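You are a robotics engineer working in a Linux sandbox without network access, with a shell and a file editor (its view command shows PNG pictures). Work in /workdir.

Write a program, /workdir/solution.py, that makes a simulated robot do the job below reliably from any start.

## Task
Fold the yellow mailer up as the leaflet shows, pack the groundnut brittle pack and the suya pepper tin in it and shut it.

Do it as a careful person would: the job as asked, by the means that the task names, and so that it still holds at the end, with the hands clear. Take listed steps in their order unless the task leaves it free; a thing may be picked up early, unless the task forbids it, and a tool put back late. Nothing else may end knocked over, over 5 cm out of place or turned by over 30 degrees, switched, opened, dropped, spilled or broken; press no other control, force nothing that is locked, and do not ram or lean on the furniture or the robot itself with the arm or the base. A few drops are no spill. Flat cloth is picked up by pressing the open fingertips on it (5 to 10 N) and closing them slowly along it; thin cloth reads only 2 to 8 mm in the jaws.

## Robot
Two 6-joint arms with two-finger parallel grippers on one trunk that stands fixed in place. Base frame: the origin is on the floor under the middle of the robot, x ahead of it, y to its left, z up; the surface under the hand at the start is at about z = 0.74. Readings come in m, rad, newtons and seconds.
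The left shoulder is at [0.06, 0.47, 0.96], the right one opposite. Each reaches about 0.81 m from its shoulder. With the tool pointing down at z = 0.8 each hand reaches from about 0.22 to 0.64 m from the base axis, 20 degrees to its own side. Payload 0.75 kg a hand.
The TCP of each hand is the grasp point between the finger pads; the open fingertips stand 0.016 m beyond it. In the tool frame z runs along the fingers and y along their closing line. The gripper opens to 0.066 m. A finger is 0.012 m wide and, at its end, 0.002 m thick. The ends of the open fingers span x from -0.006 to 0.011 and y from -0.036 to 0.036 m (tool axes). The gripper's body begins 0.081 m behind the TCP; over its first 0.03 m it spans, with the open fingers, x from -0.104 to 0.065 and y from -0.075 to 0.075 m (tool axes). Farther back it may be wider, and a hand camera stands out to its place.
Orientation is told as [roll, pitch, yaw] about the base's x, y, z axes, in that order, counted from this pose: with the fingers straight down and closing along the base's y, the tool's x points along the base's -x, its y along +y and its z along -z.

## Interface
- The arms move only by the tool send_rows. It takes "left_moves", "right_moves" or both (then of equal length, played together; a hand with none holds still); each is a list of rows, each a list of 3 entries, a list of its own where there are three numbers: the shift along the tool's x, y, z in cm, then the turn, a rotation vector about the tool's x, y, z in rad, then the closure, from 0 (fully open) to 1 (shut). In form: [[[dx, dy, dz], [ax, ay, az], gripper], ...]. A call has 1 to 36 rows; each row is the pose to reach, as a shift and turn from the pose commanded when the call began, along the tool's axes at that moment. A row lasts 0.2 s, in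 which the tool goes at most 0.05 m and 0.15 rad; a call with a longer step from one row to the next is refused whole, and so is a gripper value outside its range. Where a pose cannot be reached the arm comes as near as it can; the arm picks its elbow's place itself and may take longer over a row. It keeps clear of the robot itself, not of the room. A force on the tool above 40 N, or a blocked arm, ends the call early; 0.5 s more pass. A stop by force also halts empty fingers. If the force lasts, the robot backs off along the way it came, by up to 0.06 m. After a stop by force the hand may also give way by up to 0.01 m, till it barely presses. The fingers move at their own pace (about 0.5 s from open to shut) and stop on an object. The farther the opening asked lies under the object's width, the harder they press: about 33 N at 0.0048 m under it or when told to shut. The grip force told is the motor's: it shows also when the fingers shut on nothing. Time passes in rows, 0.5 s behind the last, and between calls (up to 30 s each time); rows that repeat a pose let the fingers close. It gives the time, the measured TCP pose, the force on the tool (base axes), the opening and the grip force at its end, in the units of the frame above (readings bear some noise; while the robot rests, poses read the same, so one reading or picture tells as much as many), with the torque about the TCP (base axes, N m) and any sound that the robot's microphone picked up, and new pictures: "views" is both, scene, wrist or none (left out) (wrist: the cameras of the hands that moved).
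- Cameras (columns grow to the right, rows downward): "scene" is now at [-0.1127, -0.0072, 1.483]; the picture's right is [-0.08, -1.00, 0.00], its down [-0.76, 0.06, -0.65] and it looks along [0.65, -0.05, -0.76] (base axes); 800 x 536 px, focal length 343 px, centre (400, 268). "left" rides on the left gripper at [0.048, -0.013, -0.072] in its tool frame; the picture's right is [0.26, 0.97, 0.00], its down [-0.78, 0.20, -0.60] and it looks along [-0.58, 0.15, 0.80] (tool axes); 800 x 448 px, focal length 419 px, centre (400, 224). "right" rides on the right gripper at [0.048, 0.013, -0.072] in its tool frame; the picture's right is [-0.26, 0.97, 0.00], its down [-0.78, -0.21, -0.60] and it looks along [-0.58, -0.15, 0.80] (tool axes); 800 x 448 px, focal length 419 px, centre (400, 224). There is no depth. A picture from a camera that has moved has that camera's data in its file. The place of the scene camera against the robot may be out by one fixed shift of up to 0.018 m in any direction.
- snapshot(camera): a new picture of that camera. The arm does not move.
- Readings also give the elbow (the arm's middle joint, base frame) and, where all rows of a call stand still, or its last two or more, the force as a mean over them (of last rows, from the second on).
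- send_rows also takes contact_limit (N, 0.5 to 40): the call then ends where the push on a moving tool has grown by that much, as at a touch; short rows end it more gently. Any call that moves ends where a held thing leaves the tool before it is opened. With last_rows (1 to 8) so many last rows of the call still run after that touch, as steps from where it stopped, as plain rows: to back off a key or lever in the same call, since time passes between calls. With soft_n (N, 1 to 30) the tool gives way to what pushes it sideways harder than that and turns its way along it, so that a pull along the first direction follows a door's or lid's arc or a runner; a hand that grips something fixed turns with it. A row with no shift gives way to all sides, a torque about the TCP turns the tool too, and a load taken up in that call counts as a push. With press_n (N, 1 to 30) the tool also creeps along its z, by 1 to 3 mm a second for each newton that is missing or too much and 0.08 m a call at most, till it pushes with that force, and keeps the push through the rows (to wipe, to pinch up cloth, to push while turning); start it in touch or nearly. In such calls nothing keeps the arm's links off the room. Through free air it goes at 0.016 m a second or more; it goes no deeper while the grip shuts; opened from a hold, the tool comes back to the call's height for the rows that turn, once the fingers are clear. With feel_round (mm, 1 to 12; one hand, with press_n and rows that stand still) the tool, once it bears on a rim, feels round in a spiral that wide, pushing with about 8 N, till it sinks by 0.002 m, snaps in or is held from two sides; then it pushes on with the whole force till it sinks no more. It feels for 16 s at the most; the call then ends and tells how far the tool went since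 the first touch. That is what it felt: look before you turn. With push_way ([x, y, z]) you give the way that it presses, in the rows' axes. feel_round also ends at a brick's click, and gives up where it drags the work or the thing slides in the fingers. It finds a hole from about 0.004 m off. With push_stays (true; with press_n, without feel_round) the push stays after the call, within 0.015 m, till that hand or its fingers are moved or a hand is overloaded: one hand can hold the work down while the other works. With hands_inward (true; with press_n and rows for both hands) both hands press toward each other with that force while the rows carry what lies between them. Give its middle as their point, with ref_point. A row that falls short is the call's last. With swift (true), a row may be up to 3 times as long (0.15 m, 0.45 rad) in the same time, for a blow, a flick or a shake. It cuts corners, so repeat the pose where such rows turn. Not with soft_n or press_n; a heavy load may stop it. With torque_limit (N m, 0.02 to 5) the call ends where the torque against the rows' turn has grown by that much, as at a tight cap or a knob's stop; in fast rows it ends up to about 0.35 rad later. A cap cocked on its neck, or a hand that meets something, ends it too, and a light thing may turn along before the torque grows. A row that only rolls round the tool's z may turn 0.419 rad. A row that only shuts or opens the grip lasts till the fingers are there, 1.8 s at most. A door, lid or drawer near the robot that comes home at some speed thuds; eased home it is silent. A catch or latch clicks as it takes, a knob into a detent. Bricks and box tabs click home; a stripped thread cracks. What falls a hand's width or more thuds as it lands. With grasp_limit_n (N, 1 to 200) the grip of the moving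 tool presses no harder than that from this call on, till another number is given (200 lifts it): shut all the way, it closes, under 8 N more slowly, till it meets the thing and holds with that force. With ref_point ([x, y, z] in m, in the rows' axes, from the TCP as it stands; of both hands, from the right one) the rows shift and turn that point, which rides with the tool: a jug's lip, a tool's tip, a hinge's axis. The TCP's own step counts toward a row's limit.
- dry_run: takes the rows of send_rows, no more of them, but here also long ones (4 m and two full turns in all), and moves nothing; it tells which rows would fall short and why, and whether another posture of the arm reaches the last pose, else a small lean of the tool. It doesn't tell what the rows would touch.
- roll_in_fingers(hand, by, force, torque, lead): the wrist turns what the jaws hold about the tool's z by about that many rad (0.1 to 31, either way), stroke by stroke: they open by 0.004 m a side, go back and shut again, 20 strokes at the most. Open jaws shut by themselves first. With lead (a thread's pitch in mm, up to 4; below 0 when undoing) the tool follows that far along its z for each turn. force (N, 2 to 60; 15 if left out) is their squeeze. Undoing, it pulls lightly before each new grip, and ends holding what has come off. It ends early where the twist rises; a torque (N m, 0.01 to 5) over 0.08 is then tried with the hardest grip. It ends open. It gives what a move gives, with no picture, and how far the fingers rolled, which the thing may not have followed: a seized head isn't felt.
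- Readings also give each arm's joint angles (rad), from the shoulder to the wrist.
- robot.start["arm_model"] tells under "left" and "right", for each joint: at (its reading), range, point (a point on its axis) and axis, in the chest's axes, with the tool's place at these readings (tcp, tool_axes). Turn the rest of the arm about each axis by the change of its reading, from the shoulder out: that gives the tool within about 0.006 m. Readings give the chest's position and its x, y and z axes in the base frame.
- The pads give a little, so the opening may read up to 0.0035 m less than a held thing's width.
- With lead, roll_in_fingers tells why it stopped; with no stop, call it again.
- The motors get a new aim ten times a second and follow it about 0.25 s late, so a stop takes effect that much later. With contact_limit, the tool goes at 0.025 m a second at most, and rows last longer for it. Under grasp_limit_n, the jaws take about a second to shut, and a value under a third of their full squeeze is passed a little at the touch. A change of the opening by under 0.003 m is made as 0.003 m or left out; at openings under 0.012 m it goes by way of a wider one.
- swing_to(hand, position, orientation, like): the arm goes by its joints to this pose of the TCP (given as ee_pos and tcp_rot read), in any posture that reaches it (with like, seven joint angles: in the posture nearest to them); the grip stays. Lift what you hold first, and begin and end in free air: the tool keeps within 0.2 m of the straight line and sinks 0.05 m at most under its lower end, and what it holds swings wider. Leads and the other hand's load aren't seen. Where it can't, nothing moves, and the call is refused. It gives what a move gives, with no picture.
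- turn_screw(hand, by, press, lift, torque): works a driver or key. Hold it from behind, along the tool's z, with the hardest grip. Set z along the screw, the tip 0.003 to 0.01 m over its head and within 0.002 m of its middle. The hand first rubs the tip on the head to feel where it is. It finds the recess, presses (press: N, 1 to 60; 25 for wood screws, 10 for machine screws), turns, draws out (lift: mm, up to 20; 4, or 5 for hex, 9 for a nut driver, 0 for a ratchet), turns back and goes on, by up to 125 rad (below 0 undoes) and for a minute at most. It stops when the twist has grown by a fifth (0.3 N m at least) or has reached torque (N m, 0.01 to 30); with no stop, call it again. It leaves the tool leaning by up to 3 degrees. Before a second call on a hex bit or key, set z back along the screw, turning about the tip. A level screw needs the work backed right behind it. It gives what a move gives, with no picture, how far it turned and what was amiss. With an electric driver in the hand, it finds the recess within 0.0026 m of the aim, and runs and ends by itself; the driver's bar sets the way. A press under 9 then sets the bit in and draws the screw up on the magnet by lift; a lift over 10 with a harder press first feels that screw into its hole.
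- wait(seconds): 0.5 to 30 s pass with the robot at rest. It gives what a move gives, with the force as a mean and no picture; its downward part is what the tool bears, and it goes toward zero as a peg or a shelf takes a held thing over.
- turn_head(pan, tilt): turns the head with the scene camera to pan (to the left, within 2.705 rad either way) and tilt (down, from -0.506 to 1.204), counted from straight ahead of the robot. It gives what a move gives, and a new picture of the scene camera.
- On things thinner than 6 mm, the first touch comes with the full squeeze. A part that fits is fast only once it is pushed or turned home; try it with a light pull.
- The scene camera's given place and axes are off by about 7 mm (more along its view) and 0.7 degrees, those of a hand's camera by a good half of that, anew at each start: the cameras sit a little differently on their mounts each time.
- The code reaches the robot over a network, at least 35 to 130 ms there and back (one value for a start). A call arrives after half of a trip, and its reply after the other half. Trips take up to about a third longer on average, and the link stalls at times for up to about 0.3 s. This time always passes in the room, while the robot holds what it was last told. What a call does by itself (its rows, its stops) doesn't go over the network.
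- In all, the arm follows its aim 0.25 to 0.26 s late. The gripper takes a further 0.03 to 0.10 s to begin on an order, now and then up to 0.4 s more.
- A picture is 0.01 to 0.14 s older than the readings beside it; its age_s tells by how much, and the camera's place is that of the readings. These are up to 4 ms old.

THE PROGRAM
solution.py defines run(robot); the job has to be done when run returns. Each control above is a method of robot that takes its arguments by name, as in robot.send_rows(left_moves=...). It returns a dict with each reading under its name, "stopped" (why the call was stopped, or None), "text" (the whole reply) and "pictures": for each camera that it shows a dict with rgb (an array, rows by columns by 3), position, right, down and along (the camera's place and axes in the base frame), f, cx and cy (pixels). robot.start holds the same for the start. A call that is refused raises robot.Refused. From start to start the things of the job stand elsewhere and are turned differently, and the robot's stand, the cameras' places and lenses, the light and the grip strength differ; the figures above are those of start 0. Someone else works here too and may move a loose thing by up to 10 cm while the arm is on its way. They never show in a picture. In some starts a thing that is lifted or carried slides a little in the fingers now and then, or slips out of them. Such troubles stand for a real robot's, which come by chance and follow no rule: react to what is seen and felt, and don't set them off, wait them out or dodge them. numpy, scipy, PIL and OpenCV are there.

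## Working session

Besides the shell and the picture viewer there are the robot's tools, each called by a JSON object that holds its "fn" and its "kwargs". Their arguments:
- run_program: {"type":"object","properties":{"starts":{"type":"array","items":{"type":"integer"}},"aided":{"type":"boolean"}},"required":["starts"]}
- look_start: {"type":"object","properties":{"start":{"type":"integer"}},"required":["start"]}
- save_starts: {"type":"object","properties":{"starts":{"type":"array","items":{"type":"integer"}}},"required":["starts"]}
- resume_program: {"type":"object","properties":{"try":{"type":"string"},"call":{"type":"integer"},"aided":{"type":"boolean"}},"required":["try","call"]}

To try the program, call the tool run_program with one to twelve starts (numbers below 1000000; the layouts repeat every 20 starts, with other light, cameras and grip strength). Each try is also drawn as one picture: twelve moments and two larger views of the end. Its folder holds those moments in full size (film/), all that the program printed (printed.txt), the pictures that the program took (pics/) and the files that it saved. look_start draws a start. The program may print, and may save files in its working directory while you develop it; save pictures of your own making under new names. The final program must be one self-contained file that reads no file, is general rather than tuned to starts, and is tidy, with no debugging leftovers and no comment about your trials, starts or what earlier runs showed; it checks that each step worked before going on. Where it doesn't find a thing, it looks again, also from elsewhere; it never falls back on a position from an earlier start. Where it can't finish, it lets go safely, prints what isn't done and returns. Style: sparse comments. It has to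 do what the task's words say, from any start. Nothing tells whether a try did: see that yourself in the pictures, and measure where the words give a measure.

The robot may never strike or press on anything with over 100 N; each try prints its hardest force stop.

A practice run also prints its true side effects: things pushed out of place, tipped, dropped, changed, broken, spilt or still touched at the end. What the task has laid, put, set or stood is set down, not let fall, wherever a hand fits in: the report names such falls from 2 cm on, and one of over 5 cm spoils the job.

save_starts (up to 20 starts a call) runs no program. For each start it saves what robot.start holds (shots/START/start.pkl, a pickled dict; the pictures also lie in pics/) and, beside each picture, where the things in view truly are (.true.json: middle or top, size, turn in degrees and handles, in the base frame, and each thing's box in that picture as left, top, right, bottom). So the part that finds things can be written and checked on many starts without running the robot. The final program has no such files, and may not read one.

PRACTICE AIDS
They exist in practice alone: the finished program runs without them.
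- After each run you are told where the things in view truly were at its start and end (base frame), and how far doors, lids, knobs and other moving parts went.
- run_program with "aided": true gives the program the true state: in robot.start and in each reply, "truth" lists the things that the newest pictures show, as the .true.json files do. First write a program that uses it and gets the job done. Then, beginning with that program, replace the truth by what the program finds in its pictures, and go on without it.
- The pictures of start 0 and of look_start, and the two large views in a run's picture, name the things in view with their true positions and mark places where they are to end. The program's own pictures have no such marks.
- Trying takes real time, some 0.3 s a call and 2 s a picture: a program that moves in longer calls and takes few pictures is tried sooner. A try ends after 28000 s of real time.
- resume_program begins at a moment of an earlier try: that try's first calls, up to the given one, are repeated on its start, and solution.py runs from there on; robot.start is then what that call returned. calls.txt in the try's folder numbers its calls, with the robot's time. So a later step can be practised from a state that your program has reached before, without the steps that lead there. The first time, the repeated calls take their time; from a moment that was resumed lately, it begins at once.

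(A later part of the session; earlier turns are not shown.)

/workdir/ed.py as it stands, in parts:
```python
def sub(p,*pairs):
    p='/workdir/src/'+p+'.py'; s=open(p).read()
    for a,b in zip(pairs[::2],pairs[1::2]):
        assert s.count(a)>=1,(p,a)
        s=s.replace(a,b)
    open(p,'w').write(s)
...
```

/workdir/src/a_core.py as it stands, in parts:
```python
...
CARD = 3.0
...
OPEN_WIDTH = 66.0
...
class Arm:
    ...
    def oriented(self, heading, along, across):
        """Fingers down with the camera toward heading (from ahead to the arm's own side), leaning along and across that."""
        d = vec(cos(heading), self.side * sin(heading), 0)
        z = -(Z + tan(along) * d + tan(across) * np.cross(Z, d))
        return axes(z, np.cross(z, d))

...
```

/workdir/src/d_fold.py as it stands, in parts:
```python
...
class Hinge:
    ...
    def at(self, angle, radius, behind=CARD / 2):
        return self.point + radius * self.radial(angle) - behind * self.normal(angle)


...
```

```bash
cd /workdir; cat src/a_core.py src/e_pack.py
```

```text
"""Folds the mailer, packs the tin and the pack, and shuts it. Lengths are in mm, angles in degrees unless said."""
from contextlib import suppress

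import cv2
import numpy as np
from scipy.ndimage import map_coordinates
from scipy.optimize import least_squares
from scipy.spatial.transform import Rotation

TABLE = 740.0
CARD = 3.0
JOINTS = [0, 1, 3, 4, 5, 6]
DOWN = np.diag([-1.0, 1.0, -1.0])
X, Y, Z = np.eye(3)


class Failed(Exception):
    """The job cannot go on."""


class Stopped(Exception):
    """A step went wrong and has to be begun anew."""


def vec(*a):
    return np.array(a, float)


def unit(v):
    return np.asarray(v, float) / np.linalg.norm(v)


def rotm(v):
    return cv2.Rodrigues(np.asarray(v, float))[0]


def rotv(R):
    return Rotation.from_matrix(R).as_rotvec()


def turn(axis, degrees):
    return rotm(np.radians(degrees) * unit(axis))


def sin(degrees):
    return np.sin(np.radians(degrees))


def cos(degrees):
    return np.cos(np.radians(degrees))


def tan(degrees):
    return np.tan(np.radians(degrees))


def nearest_rotation(M):
    u, _, v = np.linalg.svd(np.array(M, float))
    return u @ v


def axes(z, y):
    """Tool orientation with the fingers along z and their closing line as near to y as that allows."""
    z = unit(z)
    y = unit(y - z * np.dot(y, z))
    return np.column_stack([np.cross(y, z), y, z])


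# ---------------------------------------------------------------- arms

TIP = vec(3, 0, 16)
OPEN_WIDTH = 66.0
STIFFNESS = vec(80, 280, 350, 55, 80, 14)
BODY = np.array([(x, y, z) for xs, ys, zs in (((-24, 24), (-75, 75), (-81, -112)), ((41, 63), (-25, 25), (-69, -91)),
                                              ((-104, -60), (-25, 25), (-105, -160))) for x in xs for y in ys for z in zs])
DECK = vec(172, 833)
POSTURE = vec(0.5, -0.1, 2.1, 0, 1.2, -0.3)


class Arm:
    """One arm: its kinematics, its calibration and what it was last told."""

    def __init__(self, name, start):
        model = start["arm_model"][name]
        chest = vec(0, 0, start["chest position"][2]) * 1000
        self.name = name
        self.side = 1 if name == "left" else -1
        self.at = vec(*model["at"])[JOINTS]
        self.limits = np.array(model["range"])[JOINTS]
        self.points = np.array(model["point"])[JOINTS] * 1000 + chest
        self.axes = np.array([unit(a) for a in np.array(model["axis"])[JOINTS]])
        self.tool = vec(*model["tcp"]) * 1000 + chest, nearest_rotation(np.array(model["tool_axes"]).T)
        self.offset = np.zeros(6)
        self.rest_pose = vec(330, 330 * self.side, 930), turn(Z, -45 * self.side) @ DOWN
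        self.finger = 0
        self.grip = 0.0
        self.lean = np.zeros(6)
        self.read(start)
        self.told, self.q, self.load = self.reading, self.joints, np.zeros(3)
        cam = start["pictures"][name]
        p, R = self.told
        self.mount = (nearest_rotation([cam["right"], cam["down"], cam["along"]]) @ R,
                      R.T @ (vec(*cam["position"]) * 1000 - p))

    def read(self, reply):
        self.joints = vec(*reply[self.name + "_joint angles"])[JOINTS]
        self.reading = (vec(*reply[self.name + "_ee_pos"]) * 1000,
                        Rotation.from_euler("xyz", reply[self.name + "_tcp_rot"]).as_matrix() @ DOWN)
        self.width = reply[self.name + "_gripper_width"] * 1000

    @property
    def holds(self):
        return self.grip > 0.99 and self.width > 30

    def choose_finger(self, R, direction):
        """Works from now on with the finger that lies this way when the tool stands as R."""
        self.finger = np.sign(direction @ R[:, 1])

    def give_way(self):
        """After a stop the robot holds the pose that it has got to."""
        self.q, self.lean = self.joints + self.offset, np.zeros(6)
        self.told = self.order(self.q, np.zeros(3))

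    def chain(self, q):
        R, t, points, spins = np.eye(3), np.zeros(3), [], []
        for axis, point, angle in zip(self.axes, self.points, q - self.at):
            points.append(R @ point + t)
            spins.append(R @ axis)
            Q = rotm(axis * angle)
            R, t = R @ Q, R @ (point - Q @ point) + t
        return R @ self.tool[0] + t, R @ self.tool[1], np.array(points), np.array(spins)

    def solve(self, p, R, q):
        q = np.array(q, float)
        for _ in range(40):
            p1, R1, points, spins = self.chain(q)
            miss = np.r_[p - p1, 200 * rotv(R @ R1.T)]
            if np.abs(miss).max() < 0.02:
                break
            J = np.r_[np.cross(spins, p1 - points).T, 200 * spins.T]
            step = np.linalg.solve(J.T @ J + np.eye(6), J.T @ miss)
            q += step * min(1, 0.4 / np.abs(step).max())
        return q

    def tip(self, grip=None):
        """The working point in the tool's frame: the tip of one finger, or the middle between both."""
        return TIP + self.finger * (1 - (self.grip if grip is None else grip)) * OPEN_WIDTH / 2 * Y

    def pose(self, q=None):
        """Where the working point and the tool are at these true joint angles (as measured, if left out)."""
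        p, R = self.chain(self.joints + self.offset if q is None else q)[:2]
        return p + R @ self.tip(), R

    @property
    def aim(self):
        return self.pose(self.q)

    def reach(self, p, R):
        """How far the wrist is from the shoulder with the fingertips at p."""
        return np.linalg.norm(p - 216 * R[:, 2] - self.points[1])

    def fits(self, p, R):
        """Whether the hand can stand so: within reach, and clear of the robot's own deck."""
        body = p + (BODY - TIP) @ R.T
        return self.reach(p, R) < 570 and np.linalg.norm(np.maximum(body[:, ::2] - DECK, 0), axis=1).min() > 13

    def slanted(self, p):
        """Fingers down at p, leaning toward the arm's own side as far as the reach asks for."""
        out = (p - self.points[0]) * [1, 1, 0]
        lean = np.clip((np.linalg.norm(out) - 490) / 4, 20, 42)
        return axes(-unit(unit(-out) + Y * self.side) * sin(lean) - Z * cos(lean), Y)

    def oriented(self, heading, along, across):
        """Fingers down with the camera toward heading (from ahead to the arm's own side), leaning along and across that."""
        d = vec(cos(heading), self.side * sin(heading), 0)
        z = -(Z + tan(along) * d + tan(across) * np.cross(Z, d))
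        return axes(z, np.cross(z, d))

    def camera(self, joints):
        p, R = self.chain(joints + self.offset)[:2]
        return self.mount[0] @ R.T, p + R @ self.mount[1]

    def order(self, q, load):
        """The pose to command so that the soft joints come to q and press with the given force."""
        p, R, points, spins = self.chain(q)
        lever = lambda j, c: np.cross(spins[j], c - points[j])[2] / 1000
        play = vec(.002, .003 + .025 * abs(lever(1, points[4])), .008, .003, .0035, .003)
        sag = -vec(0, .042 * lever(1, points[4]), .033 * lever(2, points[4]), .05 * lever(3, p), .012 * lever(4, p), 0)
        self.lean = np.clip(self.lean + (q - self.q) / (0.25 * play), -1, 1)
        self.q, self.load = q, load
        torque = np.cross(spins, p + R @ TIP - points) @ load / 1000
        return self.chain(q - self.offset + play * self.lean - sag + torque / STIFFNESS)[:2]


class To:
    """A waypoint; what is left out stays as it was."""

    def __init__(self, p=None, R=None, grip=None, load=None):
        self.values = p, R, grip, load


def within_limits(rows):
    """Splits the steps that are too long for one row. Each arm's list begins with the pose that it has now."""
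    out = {arm: [] for arm in rows}
    for i in range(1, min(map(len, rows.values()))):
        steps = {arm: (r[i][0] - r[i - 1][0], rotv(r[i][1] @ r[i - 1][1].T), r[i][2] - r[i - 1][2]) for arm, r in rows.items()}
        count = 1 + int(max(max(np.linalg.norm(shift) / 49.5, np.linalg.norm(spin) / 0.149) for shift, spin, _ in steps.values()))
        for arm, (shift, spin, closing) in steps.items():
            p, R, grip = rows[arm][i - 1]
            out[arm] += [(p + f * shift, rotm(f * spin) @ R, float(np.clip(grip + f * closing, 0, 1)))
                         for f in np.arange(1, count + 1) / count]
    return out


class Rig:
    """Both arms and the calls that move them."""

    def __init__(self, robot):
        self.robot = robot
        self.left, self.right = self.arms = Arm("left", robot.start), Arm("right", robot.start)
        self.reply, self.pictures, self.clicks = robot.start, {}, 0

    def take(self, reply):
        self.reply, self.pictures = reply, dict(reply.get("pictures") or {})
        self.clicks += str(reply.get("heard")).count("click")
        for arm in self.arms:
            arm.read(reply)

    def swing(self, arm, p, R):
        """Goes to a pose by the joints, which also makes the commanded pose known again after a stop."""
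        q = arm.solve(p - R @ arm.tip(), R, POSTURE)
        told = arm.chain(q - arm.offset)[:2]
        self.take(self.robot.swing_to(hand=arm.name, position=(told[0] / 1000).tolist(), like=np.insert(q, 2, 0).tolist(),
                                      orientation=Rotation.from_matrix(told[1] @ DOWN).as_euler("xyz").tolist()))
        arm.told, arm.q, arm.lean, arm.load = told, q, np.zeros(6), np.zeros(3)
        LOG.note(self, [arm])  #DBG

    def wait(self, seconds):
        if seconds:
            self.take(self.robot.wait(seconds=seconds))

    def move(self, paths, step=25.0, swivel=6.5, rest=0, views="none", **options):
        """Leads the arms together through their waypoints, at so many mm and degrees a row."""
        rows = {arm: [] for arm in paths}
        now = {arm: (*arm.aim, arm.grip, arm.load) for arm in paths}
        for i in range(max(map(len, paths.values()))):
            goal = {arm: tuple(old if new is None else new for old, new in zip(now[arm], path[i].values))
                    if i < len(path) else now[arm] for arm, path in paths.items()}
            spin = {arm: rotv(goal[arm][1] @ now[arm][1].T) for arm in paths}
            count = 1
            for arm in paths:
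                angle = np.linalg.norm(spin[arm])
                way = np.linalg.norm(goal[arm][0] - now[arm][0]) + angle * np.linalg.norm(arm.tip())
                way += abs(goal[arm][2] - now[arm][2]) * 25
                way += np.linalg.norm(goal[arm][3] - now[arm][3]) * 2
                count = max(count, int(np.ceil(max(way / step, np.degrees(angle) / swivel) - 1e-3)))
            for arm in paths:
                for f in np.arange(1, count + 1) / count:
                    p, grip, load = (now[arm][k] + f * (goal[arm][k] - now[arm][k]) for k in (0, 2, 3))
                    R = rotm(spin[arm] * f) @ now[arm][1]
                    q = arm.solve(p - R @ arm.tip(grip), R, arm.q)
                    LOG.reach(arm, q, p - R @ arm.tip(grip), R, grip)  #DBG
                    rows[arm].append((*arm.order(q, load), float(np.clip(grip, 0, 1))))
            now = goal
        rows = within_limits({arm: [(*arm.told, arm.grip)] + rows[arm] + rows[arm][-1:] * rest for arm in paths})
        total = min(map(len, rows.values()))
        for first in range(0, total, 36):
            moves = {}
            for arm in paths:
                p0, R0 = arm.told
                moves[arm.name + "_moves"] = [[(R0.T @ (p - p0) / 10).tolist(), rotv(R0.T @ R).tolist(), grip]
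                                              for p, R, grip in rows[arm][first:first + 36]]
                *arm.told, arm.grip = rows[arm][first:first + 36][-1]
            if first + 36 >= total and views != "none":
                options["views"] = views
            self.take(self.robot.send_rows(**moves, **options))
            LOG.note(self, list(paths))  #DBG
            short = [arm for arm in paths if arm.name + " hand out of reach" in self.reply["text"]]
            if self.reply["stopped"] or short:
                for arm in self.arms if self.reply["stopped"] else short:
                    arm.give_way()
                raise Stopped(self.reply["stopped"] or "out of reach")

    def go(self, arm, *waypoints, **options):
        self.move({arm: waypoints}, **options)


# ---------------------------------------------------------------- packing and shutting

LID_HINGE = vec(0, 60, 66.4)
PARKING = vec(400, 455)
PACKING_LEAN = (-12, 0)


def lid_axes(angle):
    """For a panel that is bent so far from upright toward the front: the way it lies from its crease, and its inward normal."""
    return vec(0, -sin(angle), cos(angle)), vec(0, -cos(angle), -sin(angle))


def on_tuck(lid, tuck, radius, behind=0.0):
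    along, inward = lid_axes(lid + tuck)
    return LID_HINGE + 114.5 * lid_axes(lid)[0] + radius * along - behind * inward


class Packer(Folder):
    """The handling of the goods, and the lid."""

    def __init__(self, robot):
        super().__init__(robot)
        self.goods = [Good("the suya pepper tin", [(27 * cos(a), 27 * sin(a)) for a in range(0, 360, 15)], 12, 29),
                      Good("the groundnut brittle pack", [(42.5, 22.5), (-42.5, 22.5), (-42.5, -22.5), (42.5, -22.5)], 6, 34)]

    def views_of_table(self):
        """The scene camera's view, and then, as long as more are asked for, the hand cameras' from here and there."""
        yield self.scene()
        for x, y, heading in ((400, 380, 135), (430, 250, 135), (380, 200, 80), (430, 330, 200)):
            self.move({arm: [To(vec(x, arm.side * y, 990), arm.oriented(heading, -10, 0))] for arm in self.arms}, step=40, views="both")
            yield from [self.scene()] + [self.hand_view(arm) for arm in self.arms]

    def locate(self, good):
        for view in self.views_of_table():
            rough = good.find(view)
            if rough:
                good.place, share = good.fit(view, rough)
                LOG.found(good, share)  #DBG
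                if share > 0.1:
                    return good.place
        raise Failed(good.name + " is not to be seen")

    def choose_grasp(self, good, leans):
        """The heading and the leans that let the arm reach the good most easily."""
        arm = good.arm
        out = good.place.origin - arm.points[1]
        azimuth = arm.side * np.degrees(np.arctan2(out[1], out[0]))
        headings = np.arange(0, 360, 20) if good.round else (arm.side * good.place.values[2] + vec(0, 180) + 45) % 360 - 45

        def cost(grasp):
            heading, along, across = grasp
            reach = arm.reach(good.place.origin, arm.oriented(*grasp))
            twisted = not max(azimuth + 25, -40) < heading < min(azimuth + 335, 310)
            return max(reach, 525) + 0.7 * abs(along) + 1.5 * abs(across) + 0.01 * abs(heading - 60) + 1000 * twisted

        return min(((heading, *lean) for heading in headings for lean in leans), key=cost)

    def take_up(self, good, leans):
        arm = good.arm
        heading, *lean = self.choose_grasp(good, leans)
        R = arm.oriented(heading, *lean)
        inside = np.abs(self.box.local(good.place.origin)[:2] / [100, 60]).max() < 1
        aside = (0 if inside else 30) * unit(R[:, 0] * [1, 1, 0])
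        self.go(arm, To(good.place.at(0, 0, 120) + aside - 40 * R[:, 2] * [1, 1, 0], R, 0.0), step=40, swivel=8)
        self.go(arm, To(good.place.at(0, 0, 11) + aside - 55 * R[:, 2]), rest=1, views="wrist")
        place, share = good.fit(self.hand_view(arm), good.place, 15)
        LOG.found(good, share, place)  #DBG
        if share < 0.1 or np.linalg.norm(place.origin - good.place.origin) > 25:
            raise Stopped(good.name + " has been moved")
        good.grasp = heading + arm.side * (place.values[2] - good.place.values[2]), *lean
        R = arm.oriented(*good.grasp)
        p = place.at(0, 0, 11 + CARD * inside) + 5 * R[:, 2]
        self.go(arm, To(p - 36 * R[:, 2], R), To(p), step=14, rest=1)
        self.go(arm, To(grip=1.0), step=50, rest=6, grasp_limit_n=good.squeeze)
        if abs(arm.width + 2.5 - good.width) > 5:
            self.go(arm, To(grip=0.0), rest=4)
            raise Stopped(good.name + " is not rightly in the fingers")

    def set_down(self, good, spot, heading, height):
        """Carries the good at this height to the spot, turning it on the way, and lets go once it stands there."""
        arm, (start, R) = good.arm, good.arm.aim
        over = vec(*start[:2], max(start[2], TABLE + height))
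        end = spot + 11 * Z + 5 * arm.oriented(heading, *good.grasp[1:])[:, 2]
        path = [To(over + f * (vec(*end[:2], TABLE + height) - over), arm.oriented(good.grasp[0] + f * (heading - good.grasp[0]), *good.grasp[1:]))
                for f in np.linspace(0, 1, 4)]
        self.go(arm, To(start + 12 * Z), *path, To(end + 10 * Z), step=22, swivel=7)
        if not arm.holds:
            raise Stopped(good.name + " has slipped")
        self.go(arm, To(end), To(load=-2 * Z), step=4, rest=1)
        self.go(arm, To(grip=max(0.0, 1 - (good.width + 10) / OPEN_WIDTH), load=0 * Z), step=12, rest=4)
        self.go(arm, To(end - 105 * arm.aim[1][:, 2]))

    def park(self, good):
        if not good.arm.holds:
            self.take_up(good, [(along, across) for along in (0, -12, 12, -24, 24, -33, 33) for across in (0, -8, 8, -15, 15)])
        self.set_down(good, vec(*PARKING * [1, good.arm.side], TABLE), np.clip(good.grasp[0], 70, 280), 22)

    def is_parked(self, good):
        if good.arm.holds:
            return False
        x, y, _ = self.locate(good).values
        return 330 < x < 480 and 410 < good.arm.side * y < 500

    def handle(self, good, done, step):
        self.until(lambda: done(good), None, step, good, tries=6)
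        self.go(good.arm, To(), grasp_limit_n=200)

    def make_room(self):
        """The folding needs the whole middle of the table, so each hand sets the good on its side out of the way."""
        for good, arm in zip(sorted(self.goods, key=lambda g: -self.locate(g).values[1]), self.arms):
            good.arm = arm
        for good in self.goods:
            self.handle(good, self.is_parked, self.park)

    def stow(self, good):
        arm = good.arm
        if arm.holds and good.grasp[1:] != PACKING_LEAN:
            return self.park(good)
        if not arm.holds:
            if np.linalg.norm((good.place.origin - arm.points[1])[:2]) > 580:
                return self.park(good)
            self.take_up(good, [PACKING_LEAN])
        self.set_down(good, self.frame(arm)[0](good.bay, 4, CARD), arm.side * (self.box.values[2] + 90), 92)

    def is_stowed(self, good):
        if good.arm.holds:
            return False
        x, y, _ = (self.box.local(self.locate(good).points(good.corners)) * [-good.arm.side, 1, 1]).T
        return -8 < x.min() and x.max() < 84 and -52 < y.min() and y.max() < 64

    def pack(self):
        self.place_tray()
        for good in self.goods:
            self.handle(good, self.is_stowed, self.stow)

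    def fold_wings(self):
        """Each hand turns one wing in, and both then bring the lid down till the wings are between the side walls."""
        lid = self.angles["lid"]

        def pose(arm, share, lid, away=0, grip=None, press=0):
            at, way, _ = self.frame(arm)
            wing = self.angles[arm.name + " lid wing"] * (1 - share) + 92 * share
            along, inward = lid_axes(lid)
            out = X * cos(wing) + inward * sin(wing)
            lean = 12 - max(0, lid) / 7
            back = along * cos(lean) + out * sin(lean)
            return To(at(LID_HINGE + 86.9 * X + 34 * out + 76 * along + away * back),
                      axes(-way(back), np.cross(-way(back), way(out))), grip, -press * way(along))

        def both(*rows, **options):
            self.move({arm: [pose(arm, *row) for row in rows] for arm in self.arms}, **options)

        both((0, lid, 42, 0.45), step=35, swivel=8, views="scene")
        self.confirm()
        both((0, lid, 0), step=18)
        both((0, lid, 0, 1.0), rest=3)
        if not all(0.8 < arm.width < 6 for arm in self.arms):
            raise Stopped("a wing is not in the fingers")
        both(*[(share, lid + share * max(0, -lid), 0, 1.0, 2) for share in np.linspace(0, 1, 7)[1:]], step=10, swivel=5, rest=1)
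        both(*[(1, angle, 0, 1.0, 4) for angle in np.linspace(max(lid, 0), 56, 7)[1:]], step=10, swivel=4, rest=1)
        self.wait(15)
        both((0.98, 56, 0, 1.0, 0), (0.96, 56, 0, 0.75, 0), step=10, rest=2)
        self.angles.update({"lid": 28, "left lid wing": 84, "right lid wing": 84})
        self.move({arm: [To(arm.aim[0] + self.frame(arm)[1](shift)) for shift in ((0, -12, 14), (35, -12, 60))] for arm in self.arms})

    def fold_tuck(self):
        """Both hands pinch the tuck flap from its ends and bend it square."""
        lid, start = self.angles["lid"], self.angles["tuck flap"]

        def pose(arm, tuck, away=0, grip=None):
            at, way, _ = self.frame(arm)
            return To(at(on_tuck(lid, tuck, 38) + (66 + away) * X), axes(way(-X), np.cross(way(-X), way(lid_axes(lid + tuck)[0]))), grip)

        def both(*rows, **options):
            self.move({arm: [pose(arm, *row) for row in rows] for arm in self.arms}, **options)

        both((start, 70, 0.5), step=35, swivel=8)
        both((start,), step=18)
        both((start, 0, 1.0), rest=3)
        if not all(0.8 < arm.width < 6 for arm in self.arms):
            raise Stopped("the tuck flap is not in the fingers")
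        both(*[(tuck,) for tuck in np.linspace(start, 96, 7)[1:]], step=10, swivel=5, rest=1)
        both((70,), (45,), step=10, swivel=6, rest=1)
        self.angles["tuck flap"] = 42
        both((45, 0, 0.6), (45, 80), step=15)

    def tuck_in(self, arm, other):
        """One open hand spans lid and flap, and guides the flap in behind the front wall while the other backs the mailer."""
        at, way, hand = self.frame(arm)
        lid, sprung = self.angles["lid"], self.angles["tuck flap"]
        arm.choose_finger(hand(22, 0, 0), -way(Y))

        def span(lid, tuck, radius, gap, stiffness=2.3):
            p = on_tuck(lid, tuck, radius, 1.5)
            rear_gap = lambda a: (LID_HINGE - p - OPEN_WIDTH * vec(0, cos(a), -sin(a))) @ lid_axes(lid)[1] - 1.5
            lean = min(np.arange(-32, 14.0), key=lambda a: abs(rear_gap(a) - gap))
            push = stiffness * max(0, tuck - sprung + 3) / radius * lid_axes(lid + tuck)[1]
            return at(p - 22 * X), hand(22, lean, 0), 0.0, way(push - Z)

        backing = self.frame(other)[2](52, 35, -70)
        behind = lambda y: at(-22, y, 52)
        p, R, *_ = span(lid, sprung, 44, 20)
        self.move({arm: [To(p + 22 * Z, R, 0.0), To(p + 10 * Z)],
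                   other: [To(behind(85) - 70 * backing[:, 2], backing, 1.0), To(behind(80))]}, step=30)
        self.go(other, To(behind(66)), step=8, rest=1)
        course = [span(*row) for row in ((max(40, lid), sprung + 2, 44, 12), (54, sprung + 8, 44, 8), (56, max(75, sprung + 15), 44, 5),
                                         (56, 95, 42, 2), (56, 110, 38, 0))]
        self.move({arm: [To(*row) for row in course],
                   other: [To(load=-0.5 * max(0, row[3] @ way(Y)) * way(Y)) for row in course]}, step=7, swivel=4, rest=2)
        LOG.snap(self)  #DBG
        (p, R), pivot = arm.aim, at(LID_HINGE)
        self.move({arm: [To(pivot + Q @ (p - pivot), Q @ R, load=-7 * Z) for Q in (turn(self.box.R @ X, a) for a in (7, 14))],
                   other: [To(load=0 * Z)]}, step=7, rest=1)
        self.go(other, To(behind(80)), To(behind(85) - 70 * backing[:, 2]), step=20)
        LOG.snap(self)  #DBG
        arm.finger *= -1
        on_lid = lambda a: at(LID_HINGE + 63 * lid_axes(a)[0] - 1.5 * lid_axes(a)[1] - 22 * X)
        self.go(arm, *[To(on_lid(a), hand(22, lean, 0), load=-8 * Z) for a, lean in ((74, -5), (82, 3), (91, 8))],
                To(load=-14 * Z), step=6, rest=2)
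        self.angles.update({"lid": 91, "tuck flap": 89, "left lid wing": 89, "right lid wing": 89})
        self.wait(25)
        LOG.snap(self)  #DBG
        self.go(arm, To(load=0 * Z), To(on_lid(91) + 70 * Z), step=12)

    def lid_flaps(self):
        wings = {"left lid wing": (-5, 100), "right lid wing": (-5, 100)}
        self.until(lambda: min(self.angles[wing] for wing in wings) > 65, {"lid": (-25, 70), **wings}, self.fold_wings, tries=3)
        self.until(lambda: self.angles["tuck flap"] > 25, {"lid": (0, 70), "tuck flap": (-5, 75)}, self.fold_tuck, tries=3)

    def shut(self):
        self.until(lambda: self.angles["lid"] > 85 and self.angles["tuck flap"] > 78, {"lid": (10, 94), "tuck flap": (20, 115)},
                   self.tuck_in, self.right, self.left)

    def give_up(self):
        with suppress(Stopped, self.robot.Refused):
            self.withdraw()
            for good in self.goods:
                if good.arm and good.arm.holds:
                    self.park(good)
            self.rest()
```

```bash
cd /workdir; cat ed.py mk.py; python3 - <<'E'
from ed import *
sub('e_pack','''class Packer(Folder):''','''def grasp_point(spot, R):
    """Where the fingertips are when they hold a good that stands at the spot."""
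    return spot + max(11, 7 + OPEN_WIDTH / 2 * abs(R[2, 1])) * Z + 5 * R[:, 2]


class Packer(Folder):''',
'p = place.at(0, 0, 11 + CARD * inside) + 5 * R[:, 2]','p = grasp_point(place.at(0, 0, CARD * inside), R)',
'end = spot + 11 * Z + 5 * arm.oriented(heading, *good.grasp[1:])[:, 2]','end = grasp_point(spot, arm.oriented(heading, *good.grasp[1:]))')
E
python3 mk.py 0 9; python3 mock.py 0 354 0 -90 2>&1 | tail -3
```

```text
def sub(p,*pairs):
    p='/workdir/src/'+p+'.py'; s=open(p).read()
    for a,b in zip(pairs[::2],pairs[1::2]):
        assert s.count(a)>=1,(p,a)
        s=s.replace(a,b)
    open(p,'w').write(s)
def method(p,name,text):
    import re
    p='/workdir/src/'+p+'.py'; s=open(p).read()
    m=re.search(r'^( *)def %s\(.*?(?=^\1(def |@)|^\S|\Z)'%name,s,re.S|re.M); assert m,name
    old=m.group(0); tail=old[len(old.rstrip('\n')):]
    open(p,'w').write(s[:m.start()]+(text.strip('\n')+tail if text else '')+s[m.end():])
# mk.py final | mk.py [first last [runprefix]]  -> solution.py   (env SNAP=0 leaves the extra snapshots out)
import sys,glob,base64,os,re
F=['a_core','b_vision','b2_fit','b3_goods','c_task','d_fold','e_pack','f_run']
S={f:open(f'/workdir/src/{f}.py').read().strip('\n')+'\n\n\n' for f in F+['dbg']}
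def build(first=0,last=9,blob='',snap=1,clear=0):
    return S['a_core']+S['dbg']+''.join(S[f] for f in F[1:])+'_reg()\nFIRST,LAST,SNAP,CLEAR=%d,%d,%d,%d\nBLOB=%r\n'%(first,last,snap,clear,blob)
if __name__=='__main__':
    a=sys.argv[1:]
    if a==['final']: out=''.join(l for l in ''.join(S[f] for f in F).splitlines(True) if '#DBG' not in l).rstrip('\n')+'\n'
    else:
        first,last=(int(a[0]),int(a[1])) if a else (0,9); blob=''
        if first:
            R=sorted(glob.glob('runs/'+a[2]+'*'))[-1]; blob=base64.b64encode(open(f'{R}/state_{first}.pkl','rb').read()).decode()
            print(R,[l for l in open(R+'/log.txt') if l.startswith('== checkpoint %d '%first)])
        out=build(first,last,blob,int(os.environ.get('SNAP',1)))
    open('solution.py','w').write(out); compile(out,'s','exec'); print(out.count('\n'),'lines')
1689 lines
unpin:2 SING right 0.27
roll_side:14 SING right 0.28
roll_side:14 SING left 0.29
```

{"fn": "run_program", "kwargs": {"starts": [0,4,6,12], "aided": true}}

```text
start 0: the program ran to its end; ended at 436 s after 160 calls; force stops 3, the hardest at 51 N; side effects: none; picture: runs/052_start0/film.png
truly, at the start (base frame, m): yellow mailer middle [0.38, -0.142, 0.741], turned -28.0 degrees; groundnut brittle pack middle [0.423, -0.402, 0.749], turned 6.0 degrees; yellow mailer inside top [0.382, -0.139, 0.743], turned -28.0 degrees; suya pepper tin middle [0.564, 0.239, 0.749], turned -50.0 degrees; yellow mailer front wall middle [0.338, -0.223, 0.741], turned to 0.0 degrees (shut 90.0, open 0.0); yellow mailer right front ear middle [0.445, -0.279, 0.741], turned to -0.0 degrees (shut 90.0, open 0.0); yellow mailer left front ear middle [0.231, -0.165, 0.741], turned to -0.0 degrees (shut 90.0, open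 0.0); yellow mailer left back ear middle [0.316, -0.006, 0.741], turned to 0.0 degrees (shut 90.0, open 0.0); yellow mailer right outer wall middle [0.496, -0.204, 0.741], turned to -0.0 degrees (shut 90.0, open 0.0); yellow mailer left lid wing middle [0.368, 0.07, 0.741], turned to 0.0 degrees (shut 90.0, open 0.0); yellow mailer left outer wall middle [0.265, -0.081, 0.741], turned to -0.0 degrees (shut 90.0, open 0.0); yellow mailer left wall top middle [0.233, -0.064, 0.741], turned to 0.0 degrees (shut 90.0, open 0.0); yellow mailer left inner wall middle [0.202, -0.048, 0.741], turned to 0.0 degrees (shut 90.0, open 0.0); yellow mailer right wall top middle [0.528, -0.221, 0.741], turned to 0.0 degrees (shut 90.0, open 0.0); yellow mailer back wall middle [0.423, -0.061, 0.741], turned to -0.0 degrees (shut 90.0, open 0.0); yellow mailer right inner wall middle [0.559, -0.237, 0.741], turned to 0.0 degrees (shut 90.0, open 0.0)
truly, at the end (base frame, m): yellow mailer middle [0.39, -0.007, 0.742], turned -91.0 degrees; groundnut brittle pack middle [0.393, -0.46, 0.749], turned 6.0 degrees; yellow mailer inside top [0.394, -0.007, 0.743], turned -91.0 degrees; suya pepper tin middle [0.402, 0.45, 0.749], turned 0.0 degrees; yellow mailer right inner wall middle [0.386, -0.209, 0.742], turned to 0.6 degrees (shut 90.0, open 0.0); yellow mailer left inner wall middle [0.393, 0.195, 0.742], turned to -0.0 degrees (shut 90.0, open 0.0); yellow mailer right wall top middle [0.387, -0.174, 0.742], turned to 0.5 degrees (shut 90.0, open 0.0); yellow mailer left wall top middle [0.393, 0.16, 0.742], turned to 0.1 degrees (shut 90.0, open 0.0); yellow mailer right front ear middle [0.313, -0.123, 0.772], turned to -33.1 degrees (shut 90.0, open 0.0); yellow mailer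 left front ear middle [0.315, 0.109, 0.772], turned to -39.5 degrees (shut 90.0, open 0.0); yellow mailer right outer wall middle [0.387, -0.138, 0.742], turned to 0.0 degrees (shut 90.0, open 0.0); yellow mailer left outer wall middle [0.392, 0.124, 0.742], turned to 0.3 degrees (shut 90.0, open 0.0); yellow mailer right back ear middle [0.478, -0.104, 0.768], turned to 88.5 degrees (shut 90.0, open 0.0); yellow mailer left back ear middle [0.482, 0.112, 0.742], turned to 1.1 degrees (shut 90.0, open 0.0); yellow mailer front wall middle [0.329, -0.006, 0.774], turned to 87.7 degrees (shut 90.0, open 0.0); yellow mailer right lid wing middle [0.57, -0.122, 0.742], turned to 0.2 degrees (shut 90.0, open 0.0)
truly, parts that move: yellow mailer front wall turns from 90 (shut) to 0 (open) degrees: 0 at the start, 0 to 160.1 on the way, 87.7 at the end; yellow mailer right front ear turns from 90 (shut) to 0 (open) degrees: -0 at the start, -70.4 to 43.3 on the way, -33.1 at the end; yellow mailer left front ear turns from 90 (shut) to 0 (open) degrees: -0 at the start, -70.4 to -0 on the way, -39.5 at the end; yellow mailer left back ear turns from 90 (shut) to 0 (open) degrees: 0 at the start, 0 to 1.2 on the way, 1.1 at the end; yellow mailer right outer wall turns from 90 (shut) to 0 (open) degrees: -0 at the start, -0.7 to 0.8 on the way, 0 at the end; yellow mailer left lid wing turns from 90 (shut) to 0 (open) degrees: 0 at the start, 0 to 1.2 on the way, 1.2 at the end; yellow mailer left outer wall turns from 90 (shut) to 0 (open) degrees: -0 at the start, -0 to 0.8 on the way, 0.3 at the end; yellow mailer left wall top turns from 90 (shut) to 0 (open) degrees: 0 at the start, 0 to 0.1 on the way, 0.1 at the end
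Could not fold the ears in: it did not work in 5 tries. Not done: fold the ears in; raise the back wall and roll one side in; roll the other side in; pack the goods; fold the lid's wings and flap; shut the lid.

start 4: the program ran to its end; ended at 406 s after 147 calls; force stops 4, the hardest at 50 N; side effects: none; picture: runs/052_start4/film.png
truly, at the start (base frame, m): yellow mailer middle [0.277, 0.084, 0.741], turned -101.0 degrees; groundnut brittle pack middle [0.599, -0.177, 0.749], turned 88.0 degrees; yellow mailer inside top [0.281, 0.083, 0.743], turned -101.0 degrees; suya pepper tin middle [0.473, 0.272, 0.749], turned -44.0 degrees; yellow mailer left wall top middle [0.309, 0.248, 0.741], turned to 0.0 degrees (shut 90.0, open 0.0); yellow mailer left outer wall middle [0.302, 0.212, 0.741], turned to -0.0 degrees (shut 90.0, open 0.0); yellow mailer left inner wall middle [0.316, 0.282, 0.741], turned to 0.0 degrees (shut 90.0, open 0.0); yellow mailer left back ear middle [0.389, 0.185, 0.741], turned to 0.0 degrees (shut 90.0, open 0.0); yellow mailer left front ear middle [0.212, 0.22, 0.741], turned to -0.0 degrees (shut 90.0, open 0.0); yellow mailer left lid wing middle [0.477, 0.157, 0.741], turned to 0.0 degrees (shut 90.0, open 0.0); yellow mailer back wall middle [0.366, 0.066, 0.741], turned to -0.0 degrees (shut 90.0, open 0.0); yellow mailer front wall middle [0.187, 0.102, 0.741], turned to 0.0 degrees (shut 90.0, open 0.0); yellow mailer lid middle [0.455, 0.048, 0.741], turned to -0.0 degrees (shut 90.0, open 0.0); yellow mailer tuck flap middle [0.539, 0.032, 0.741], turned to -0.0 degrees (shut 90.0, open 0.0); yellow mailer right back ear middle [0.341, -0.053, 0.741], turned to 0.0 degrees (shut 90.0,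 open 0.0); yellow mailer right outer wall middle [0.251, -0.045, 0.741], turned to -0.0 degrees (shut 90.0, open 0.0)
truly, at the end (base frame, m): yellow mailer middle [0.392, 0.011, 0.742], turned -86.0 degrees; groundnut brittle pack middle [0.389, -0.459, 0.749], turned 89.0 degrees; yellow mailer inside top [0.396, 0.012, 0.743], turned -86.0 degrees; suya pepper tin middle [0.389, 0.458, 0.749], turned -31.0 degrees; yellow mailer left inner wall middle [0.378, 0.213, 0.742], turned to -0.0 degrees (shut 90.0, open 0.0); yellow mailer left wall top middle [0.38, 0.178, 0.742], turned to 0.2 degrees (shut 90.0, open 0.0); yellow mailer right inner wall middle [0.407, -0.19, 0.742], turned to 0.7 degrees (shut 90.0, open 0.0); yellow mailer left front ear middle [0.308, 0.122, 0.772], turned to -34.1 degrees (shut 90.0, open 0.0); yellow mailer right front ear middle [0.328, -0.112, 0.772], turned to -27.0 degrees (shut 90.0, open 0.0); yellow mailer right wall top middle [0.404, -0.155, 0.742], turned to 0.6 degrees (shut 90.0, open 0.0); yellow mailer left outer wall middle [0.383, 0.142, 0.742], turned to 0.0 degrees (shut 90.0, open 0.0); yellow mailer right outer wall middle [0.401, -0.119, 0.742], turned to 0.0 degrees (shut 90.0, open 0.0); yellow mailer left back ear middle [0.473, 0.139, 0.742], turned to 1.1 degrees (shut 90.0, open 0.0); yellow mailer right back ear middle [0.489, -0.078, 0.768], turned to 88.2 degrees (shut 90.0, open 0.0); yellow mailer front wall middle [0.331, 0.007, 0.774], turned to 86.9 degrees (shut 90.0, open 0.0); yellow mailer left lid wing middle [0.566, 0.135, 0.742], turned to 1.1 degrees (shut 90.0, open 0.0)
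truly, parts that move: yellow mailer left wall top turns from 90 (shut) to 0 (open) degrees: 0 at the start, 0 to 0.2 on the way, 0.2 at the end; yellow mailer left outer wall turns from 90 (shut) to 0 (open) degrees: -0 at the start, -0 to 0.6 on the way, 0 at the end; yellow mailer left inner wall turns from 90 (shut) to 0 (open) degrees: 0 at the start, 0 to 0 on the way, -0 at the end; yellow mailer left back ear turns from 90 (shut) to 0 (open) degrees: 0 at the start, 0 to 1.2 on the way, 1.1 at the end; yellow mailer left front ear turns from 90 (shut) to 0 (open) degrees: -0 at the start, -62.8 to -0 on the way, -34.1 at the end; yellow mailer left lid wing turns from 90 (shut) to 0 (open) degrees: 0 at the start, 0 to 1.2 on the way, 1.1 at the end; yellow mailer back wall turns from 90 (shut) to 0 (open) degrees: -0 at the start, -0 to 0.1 on the way, -0 at the end; yellow mailer front wall turns from 90 (shut) to 0 (open) degrees: 0 at the start, 0 to 157.8 on the way, 86.9 at the end
Could not fold the ears in: it did not work in 5 tries. Not done: fold the ears in; raise the back wall and roll one side in; roll the other side in; pack the goods; fold the lid's wings and flap; shut the lid.

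start 6: the program ran to its end; ended at 398 s after 148 calls; force stops 5, the hardest at 64 N; side effects: none; picture: runs/052_start6/film.png
truly, at the start (base frame, m): yellow mailer middle [0.289, 0.003, 0.741], turned -95.0 degrees; groundnut brittle pack middle [0.474, -0.292, 0.749], turned 38.0 degrees; yellow mailer inside top [0.293, 0.003, 0.743], turned -95.0 degrees; suya pepper tin middle [0.467, 0.274, 0.749], turned 111.0 degrees; yellow mailer right back ear middle [0.369, -0.125, 0.741], turned to 0.0 degrees (shut 90.0, open 0.0); yellow mailer right inner wall middle [0.273, -0.198, 0.741], turned to 0.0 degrees (shut 90.0, open 0.0); yellow mailer right wall top middle [0.276, -0.163, 0.741], turned to 0.0 degrees (shut 90.0, open 0.0); yellow mailer right outer wall middle [0.278, -0.127, 0.741], turned to -0.0 degrees (shut 90.0, open 0.0); yellow mailer right lid wing middle [0.461, -0.122, 0.741], turned to 0.0 degrees (shut 90.0, open 0.0); yellow mailer left outer wall middle [0.3, 0.134, 0.741], turned to -0.0 degrees (shut 90.0, open 0.0); yellow mailer left wall top middle [0.303, 0.17, 0.741], turned to 0.0 degrees (shut 90.0, open 0.0); yellow mailer left inner wall middle [0.306, 0.205, 0.741], turned to 0.0 degrees (shut 90.0, open 0.0); yellow mailer left back ear middle [0.389, 0.117, 0.741], turned to 0.0 degrees (shut 90.0, open 0.0); yellow mailer left front ear middle [0.209, 0.132, 0.741], turned to -0.0 degrees (shut 90.0, open 0.0); yellow mailer back wall middle [0.381, -0.004, 0.741], turned to -0.0 degrees (shut 90.0, open 0.0); yellow mailer lid middle [0.47, -0.012, 0.741], turned to -0.0 degrees (shut 90.0, open 0.0)
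truly, at the end (base frame, m): yellow mailer middle [0.401, -0.037, 0.741], turned -97.0 degrees; groundnut brittle pack middle [0.401, -0.453, 0.749], turned 38.0 degrees; yellow mailer inside top [0.405, -0.038, 0.743], turned -97.0 degrees; suya pepper tin middle [0.396, 0.458, 0.749], turned 121.0 degrees; yellow mailer right inner wall middle [0.376, -0.238, 0.742], turned to -0.0 degrees (shut 90.0, open 0.0); yellow mailer right wall top middle [0.381, -0.203, 0.742], turned to 0.2 degrees (shut 90.0, open 0.0); yellow mailer right front ear middle [0.313, -0.144, 0.772], turned to -33.0 degrees (shut 90.0, open 0.0); yellow mailer right outer wall middle [0.385, -0.167, 0.742], turned to 0.0 degrees (shut 90.0, open 0.0); yellow mailer left inner wall middle [0.426, 0.163, 0.742], turned to 0.7 degrees (shut 90.0, open 0.0); yellow mailer right back ear middle [0.476, -0.168, 0.742], turned to 1.0 degrees (shut 90.0, open 0.0); yellow mailer left front ear middle [0.341, 0.088, 0.772], turned to -32.5 degrees (shut 90.0, open 0.0); yellow mailer left wall top middle [0.421, 0.128, 0.742], turned to 0.6 degrees (shut 90.0, open 0.0); yellow mailer left outer wall middle [0.417, 0.093, 0.742], turned to 0.0 degrees (shut 90.0, open 0.0); yellow mailer front wall middle [0.341, -0.03, 0.774], turned to 88.0 degrees (shut 90.0, open 0.0); yellow mailer right lid wing middle [0.568, -0.17, 0.742], turned to 1.1 degrees (shut 90.0, open 0.0); yellow mailer left back ear middle [0.505, 0.072, 0.742], turned to 0.2 degrees (shut 90.0, open 0.0)
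truly, parts that move: yellow mailer right back ear turns from 90 (shut) to 0 (open) degrees: 0 at the start, 0 to 1.2 on the way, 1 at the end; yellow mailer right inner wall turns from 90 (shut) to 0 (open) degrees: 0 at the start, 0 to 0 on the way, -0 at the end; yellow mailer right wall top turns from 90 (shut) to 0 (open) degrees: 0 at the start, 0 to 0.3 on the way, 0.2 at the end; yellow mailer right outer wall turns from 90 (shut) to 0 (open) degrees: -0 at the start, -0 to 0.6 on the way, 0 at the end; yellow mailer right lid wing turns from 90 (shut) to 0 (open) degrees: 0 at the start, 0 to 1.2 on the way, 1.1 at the end; yellow mailer left outer wall turns from 90 (shut) to 0 (open) degrees: -0 at the start, -0 to 0.6 on the way, 0 at the end; yellow mailer left wall top turns from 90 (shut) to 0 (open) degrees: 0 at the start, 0 to 1.1 on the way, 0.6 at the end; yellow mailer left inner wall turns from 90 (shut) to 0 (open) degrees: 0 at the start, 0 to 0.8 on the way, 0.7 at the end
Could not fold the ears in: it did not work in 5 tries. Not done: fold the ears in; raise the back wall and roll one side in; roll the other side in; pack the goods; fold the lid's wings and flap; shut the lid.

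start 12: the program ran to its end; ended at 453 s after 184 calls; force stops 3, the hardest at 47 N; side effects: none; picture: runs/052_start12/film.png
truly, at the start (base frame, m): yellow mailer middle [0.306, 0.016, 0.741], turned -81.0 degrees; groundnut brittle pack middle [0.485, -0.273, 0.749], turned -5.0 degrees; yellow mailer inside top [0.309, 0.016, 0.743], turned -81.0 degrees; suya pepper tin middle [0.513, 0.244, 0.749], turned 33.0 degrees; yellow mailer left back ear middle [0.375, 0.15, 0.741], turned to 0.0 degrees (shut 90.0, open 0.0); yellow mailer left lid wing middle [0.467, 0.155, 0.741], turned to 0.0 degrees (shut 90.0, open 0.0); yellow mailer right outer wall middle [0.327, -0.113, 0.741], turned to -0.0 degrees (shut 90.0, open 0.0); yellow mailer left outer wall middle [0.284, 0.145, 0.741], turned to -0.0 degrees (shut 90.0, open 0.0); yellow mailer right wall top middle [0.333, -0.149, 0.741], turned to 0.0 degrees (shut 90.0, open 0.0); yellow mailer back wall middle [0.396, 0.031, 0.741], turned to -0.0 degrees (shut 90.0, open 0.0); yellow mailer left wall top middle [0.278, 0.18, 0.741], turned to 0.0 degrees (shut 90.0, open 0.0); yellow mailer right inner wall middle [0.339, -0.184, 0.741], turned to 0.0 degrees (shut 90.0, open 0.0); yellow mailer right back ear middle [0.414, -0.089, 0.741], turned to 0.0 degrees (shut 90.0, open 0.0); yellow mailer lid middle [0.485, 0.045, 0.741], turned to -0.0 degrees (shut 90.0, open 0.0); yellow mailer left inner wall middle [0.273, 0.215, 0.741], turned to 0.0 degrees (shut 90.0, open 0.0); yellow mailer right front ear middle [0.236, -0.119, 0.741], turned to -0.0 degrees (shut 90.0, open 0.0)
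truly, at the end (base frame, m): yellow mailer middle [0.45, -0.004, 0.742], turned -79.0 degrees; groundnut brittle pack middle [0.396, -0.459, 0.749], turned -70.0 degrees; yellow mailer inside top [0.453, -0.003, 0.743], turned -79.0 degrees; suya pepper tin middle [0.392, 0.461, 0.749], turned 43.0 degrees; yellow mailer left inner wall middle [0.412, 0.195, 0.742], turned to -0.0 degrees (shut 90.0, open 0.0); yellow mailer left wall top middle [0.418, 0.16, 0.742], turned to 0.2 degrees (shut 90.0, open 0.0); yellow mailer right inner wall middle [0.487, -0.202, 0.742], turned to 0.3 degrees (shut 90.0, open 0.0); yellow mailer left front ear middle [0.352, 0.095, 0.772], turned to -40.4 degrees (shut 90.0, open 0.0); yellow mailer right wall top middle [0.481, -0.168, 0.742], turned to 0.6 degrees (shut 90.0, open 0.0); yellow mailer right front ear middle [0.434, -0.102, 0.773], turned to 92.0 degrees (shut 90.0, open 0.0); yellow mailer left outer wall middle [0.425, 0.125, 0.742], turned to 0.0 degrees (shut 90.0, open 0.0); yellow mailer right outer wall middle [0.474, -0.133, 0.742], turned to 0.1 degrees (shut 90.0, open 0.0); yellow mailer left back ear middle [0.515, 0.132, 0.742], turned to 1.0 degrees (shut 90.0, open 0.0); yellow mailer front wall middle [0.391, -0.015, 0.774], turned to 88.2 degrees (shut 90.0, open 0.0); yellow mailer right back ear middle [0.557, -0.088, 0.767], turned to 72.0 degrees (shut 90.0, open 0.0); yellow mailer left lid wing middle [0.608, 0.139, 0.742], turned to 1.1 degrees (shut 90.0, open 0.0)
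truly, parts that move: yellow mailer left back ear turns from 90 (shut) to 0 (open) degrees: 0 at the start, 0 to 1.3 on the way, 1 at the end; yellow mailer left lid wing turns from 90 (shut) to 0 (open) degrees: 0 at the start, 0 to 1.3 on the way, 1.1 at the end; yellow mailer right outer wall turns from 90 (shut) to 0 (open) degrees: -0 at the start, -0 to 0.4 on the way, 0.1 at the end; yellow mailer left outer wall turns from 90 (shut) to 0 (open) degrees: -0 at the start, -0 to 0.5 on the way, 0 at the end; yellow mailer right wall top turns from 90 (shut) to 0 (open) degrees: 0 at the start, 0 to 1.2 on the way, 0.6 at the end; yellow mailer back wall turns from 90 (shut) to 0 (open) degrees: -0 at the start, -0.2 to -0 on the way, -0 at the end; yellow mailer left wall top turns from 90 (shut) to 0 (open) degrees: 0 at the start, 0 to 0.3 on the way, 0.2 at the end; yellow mailer right inner wall turns from 90 (shut) to 0 (open) degrees: 0 at the start, 0 to 0.4 on the way, 0.3 at the end
Could not fold the ears in: it did not work in 5 tries. Not done: fold the ears in; raise the back wall and roll one side in; roll the other side in; pack the goods; fold the lid's wings and flap; shut the lid.
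```

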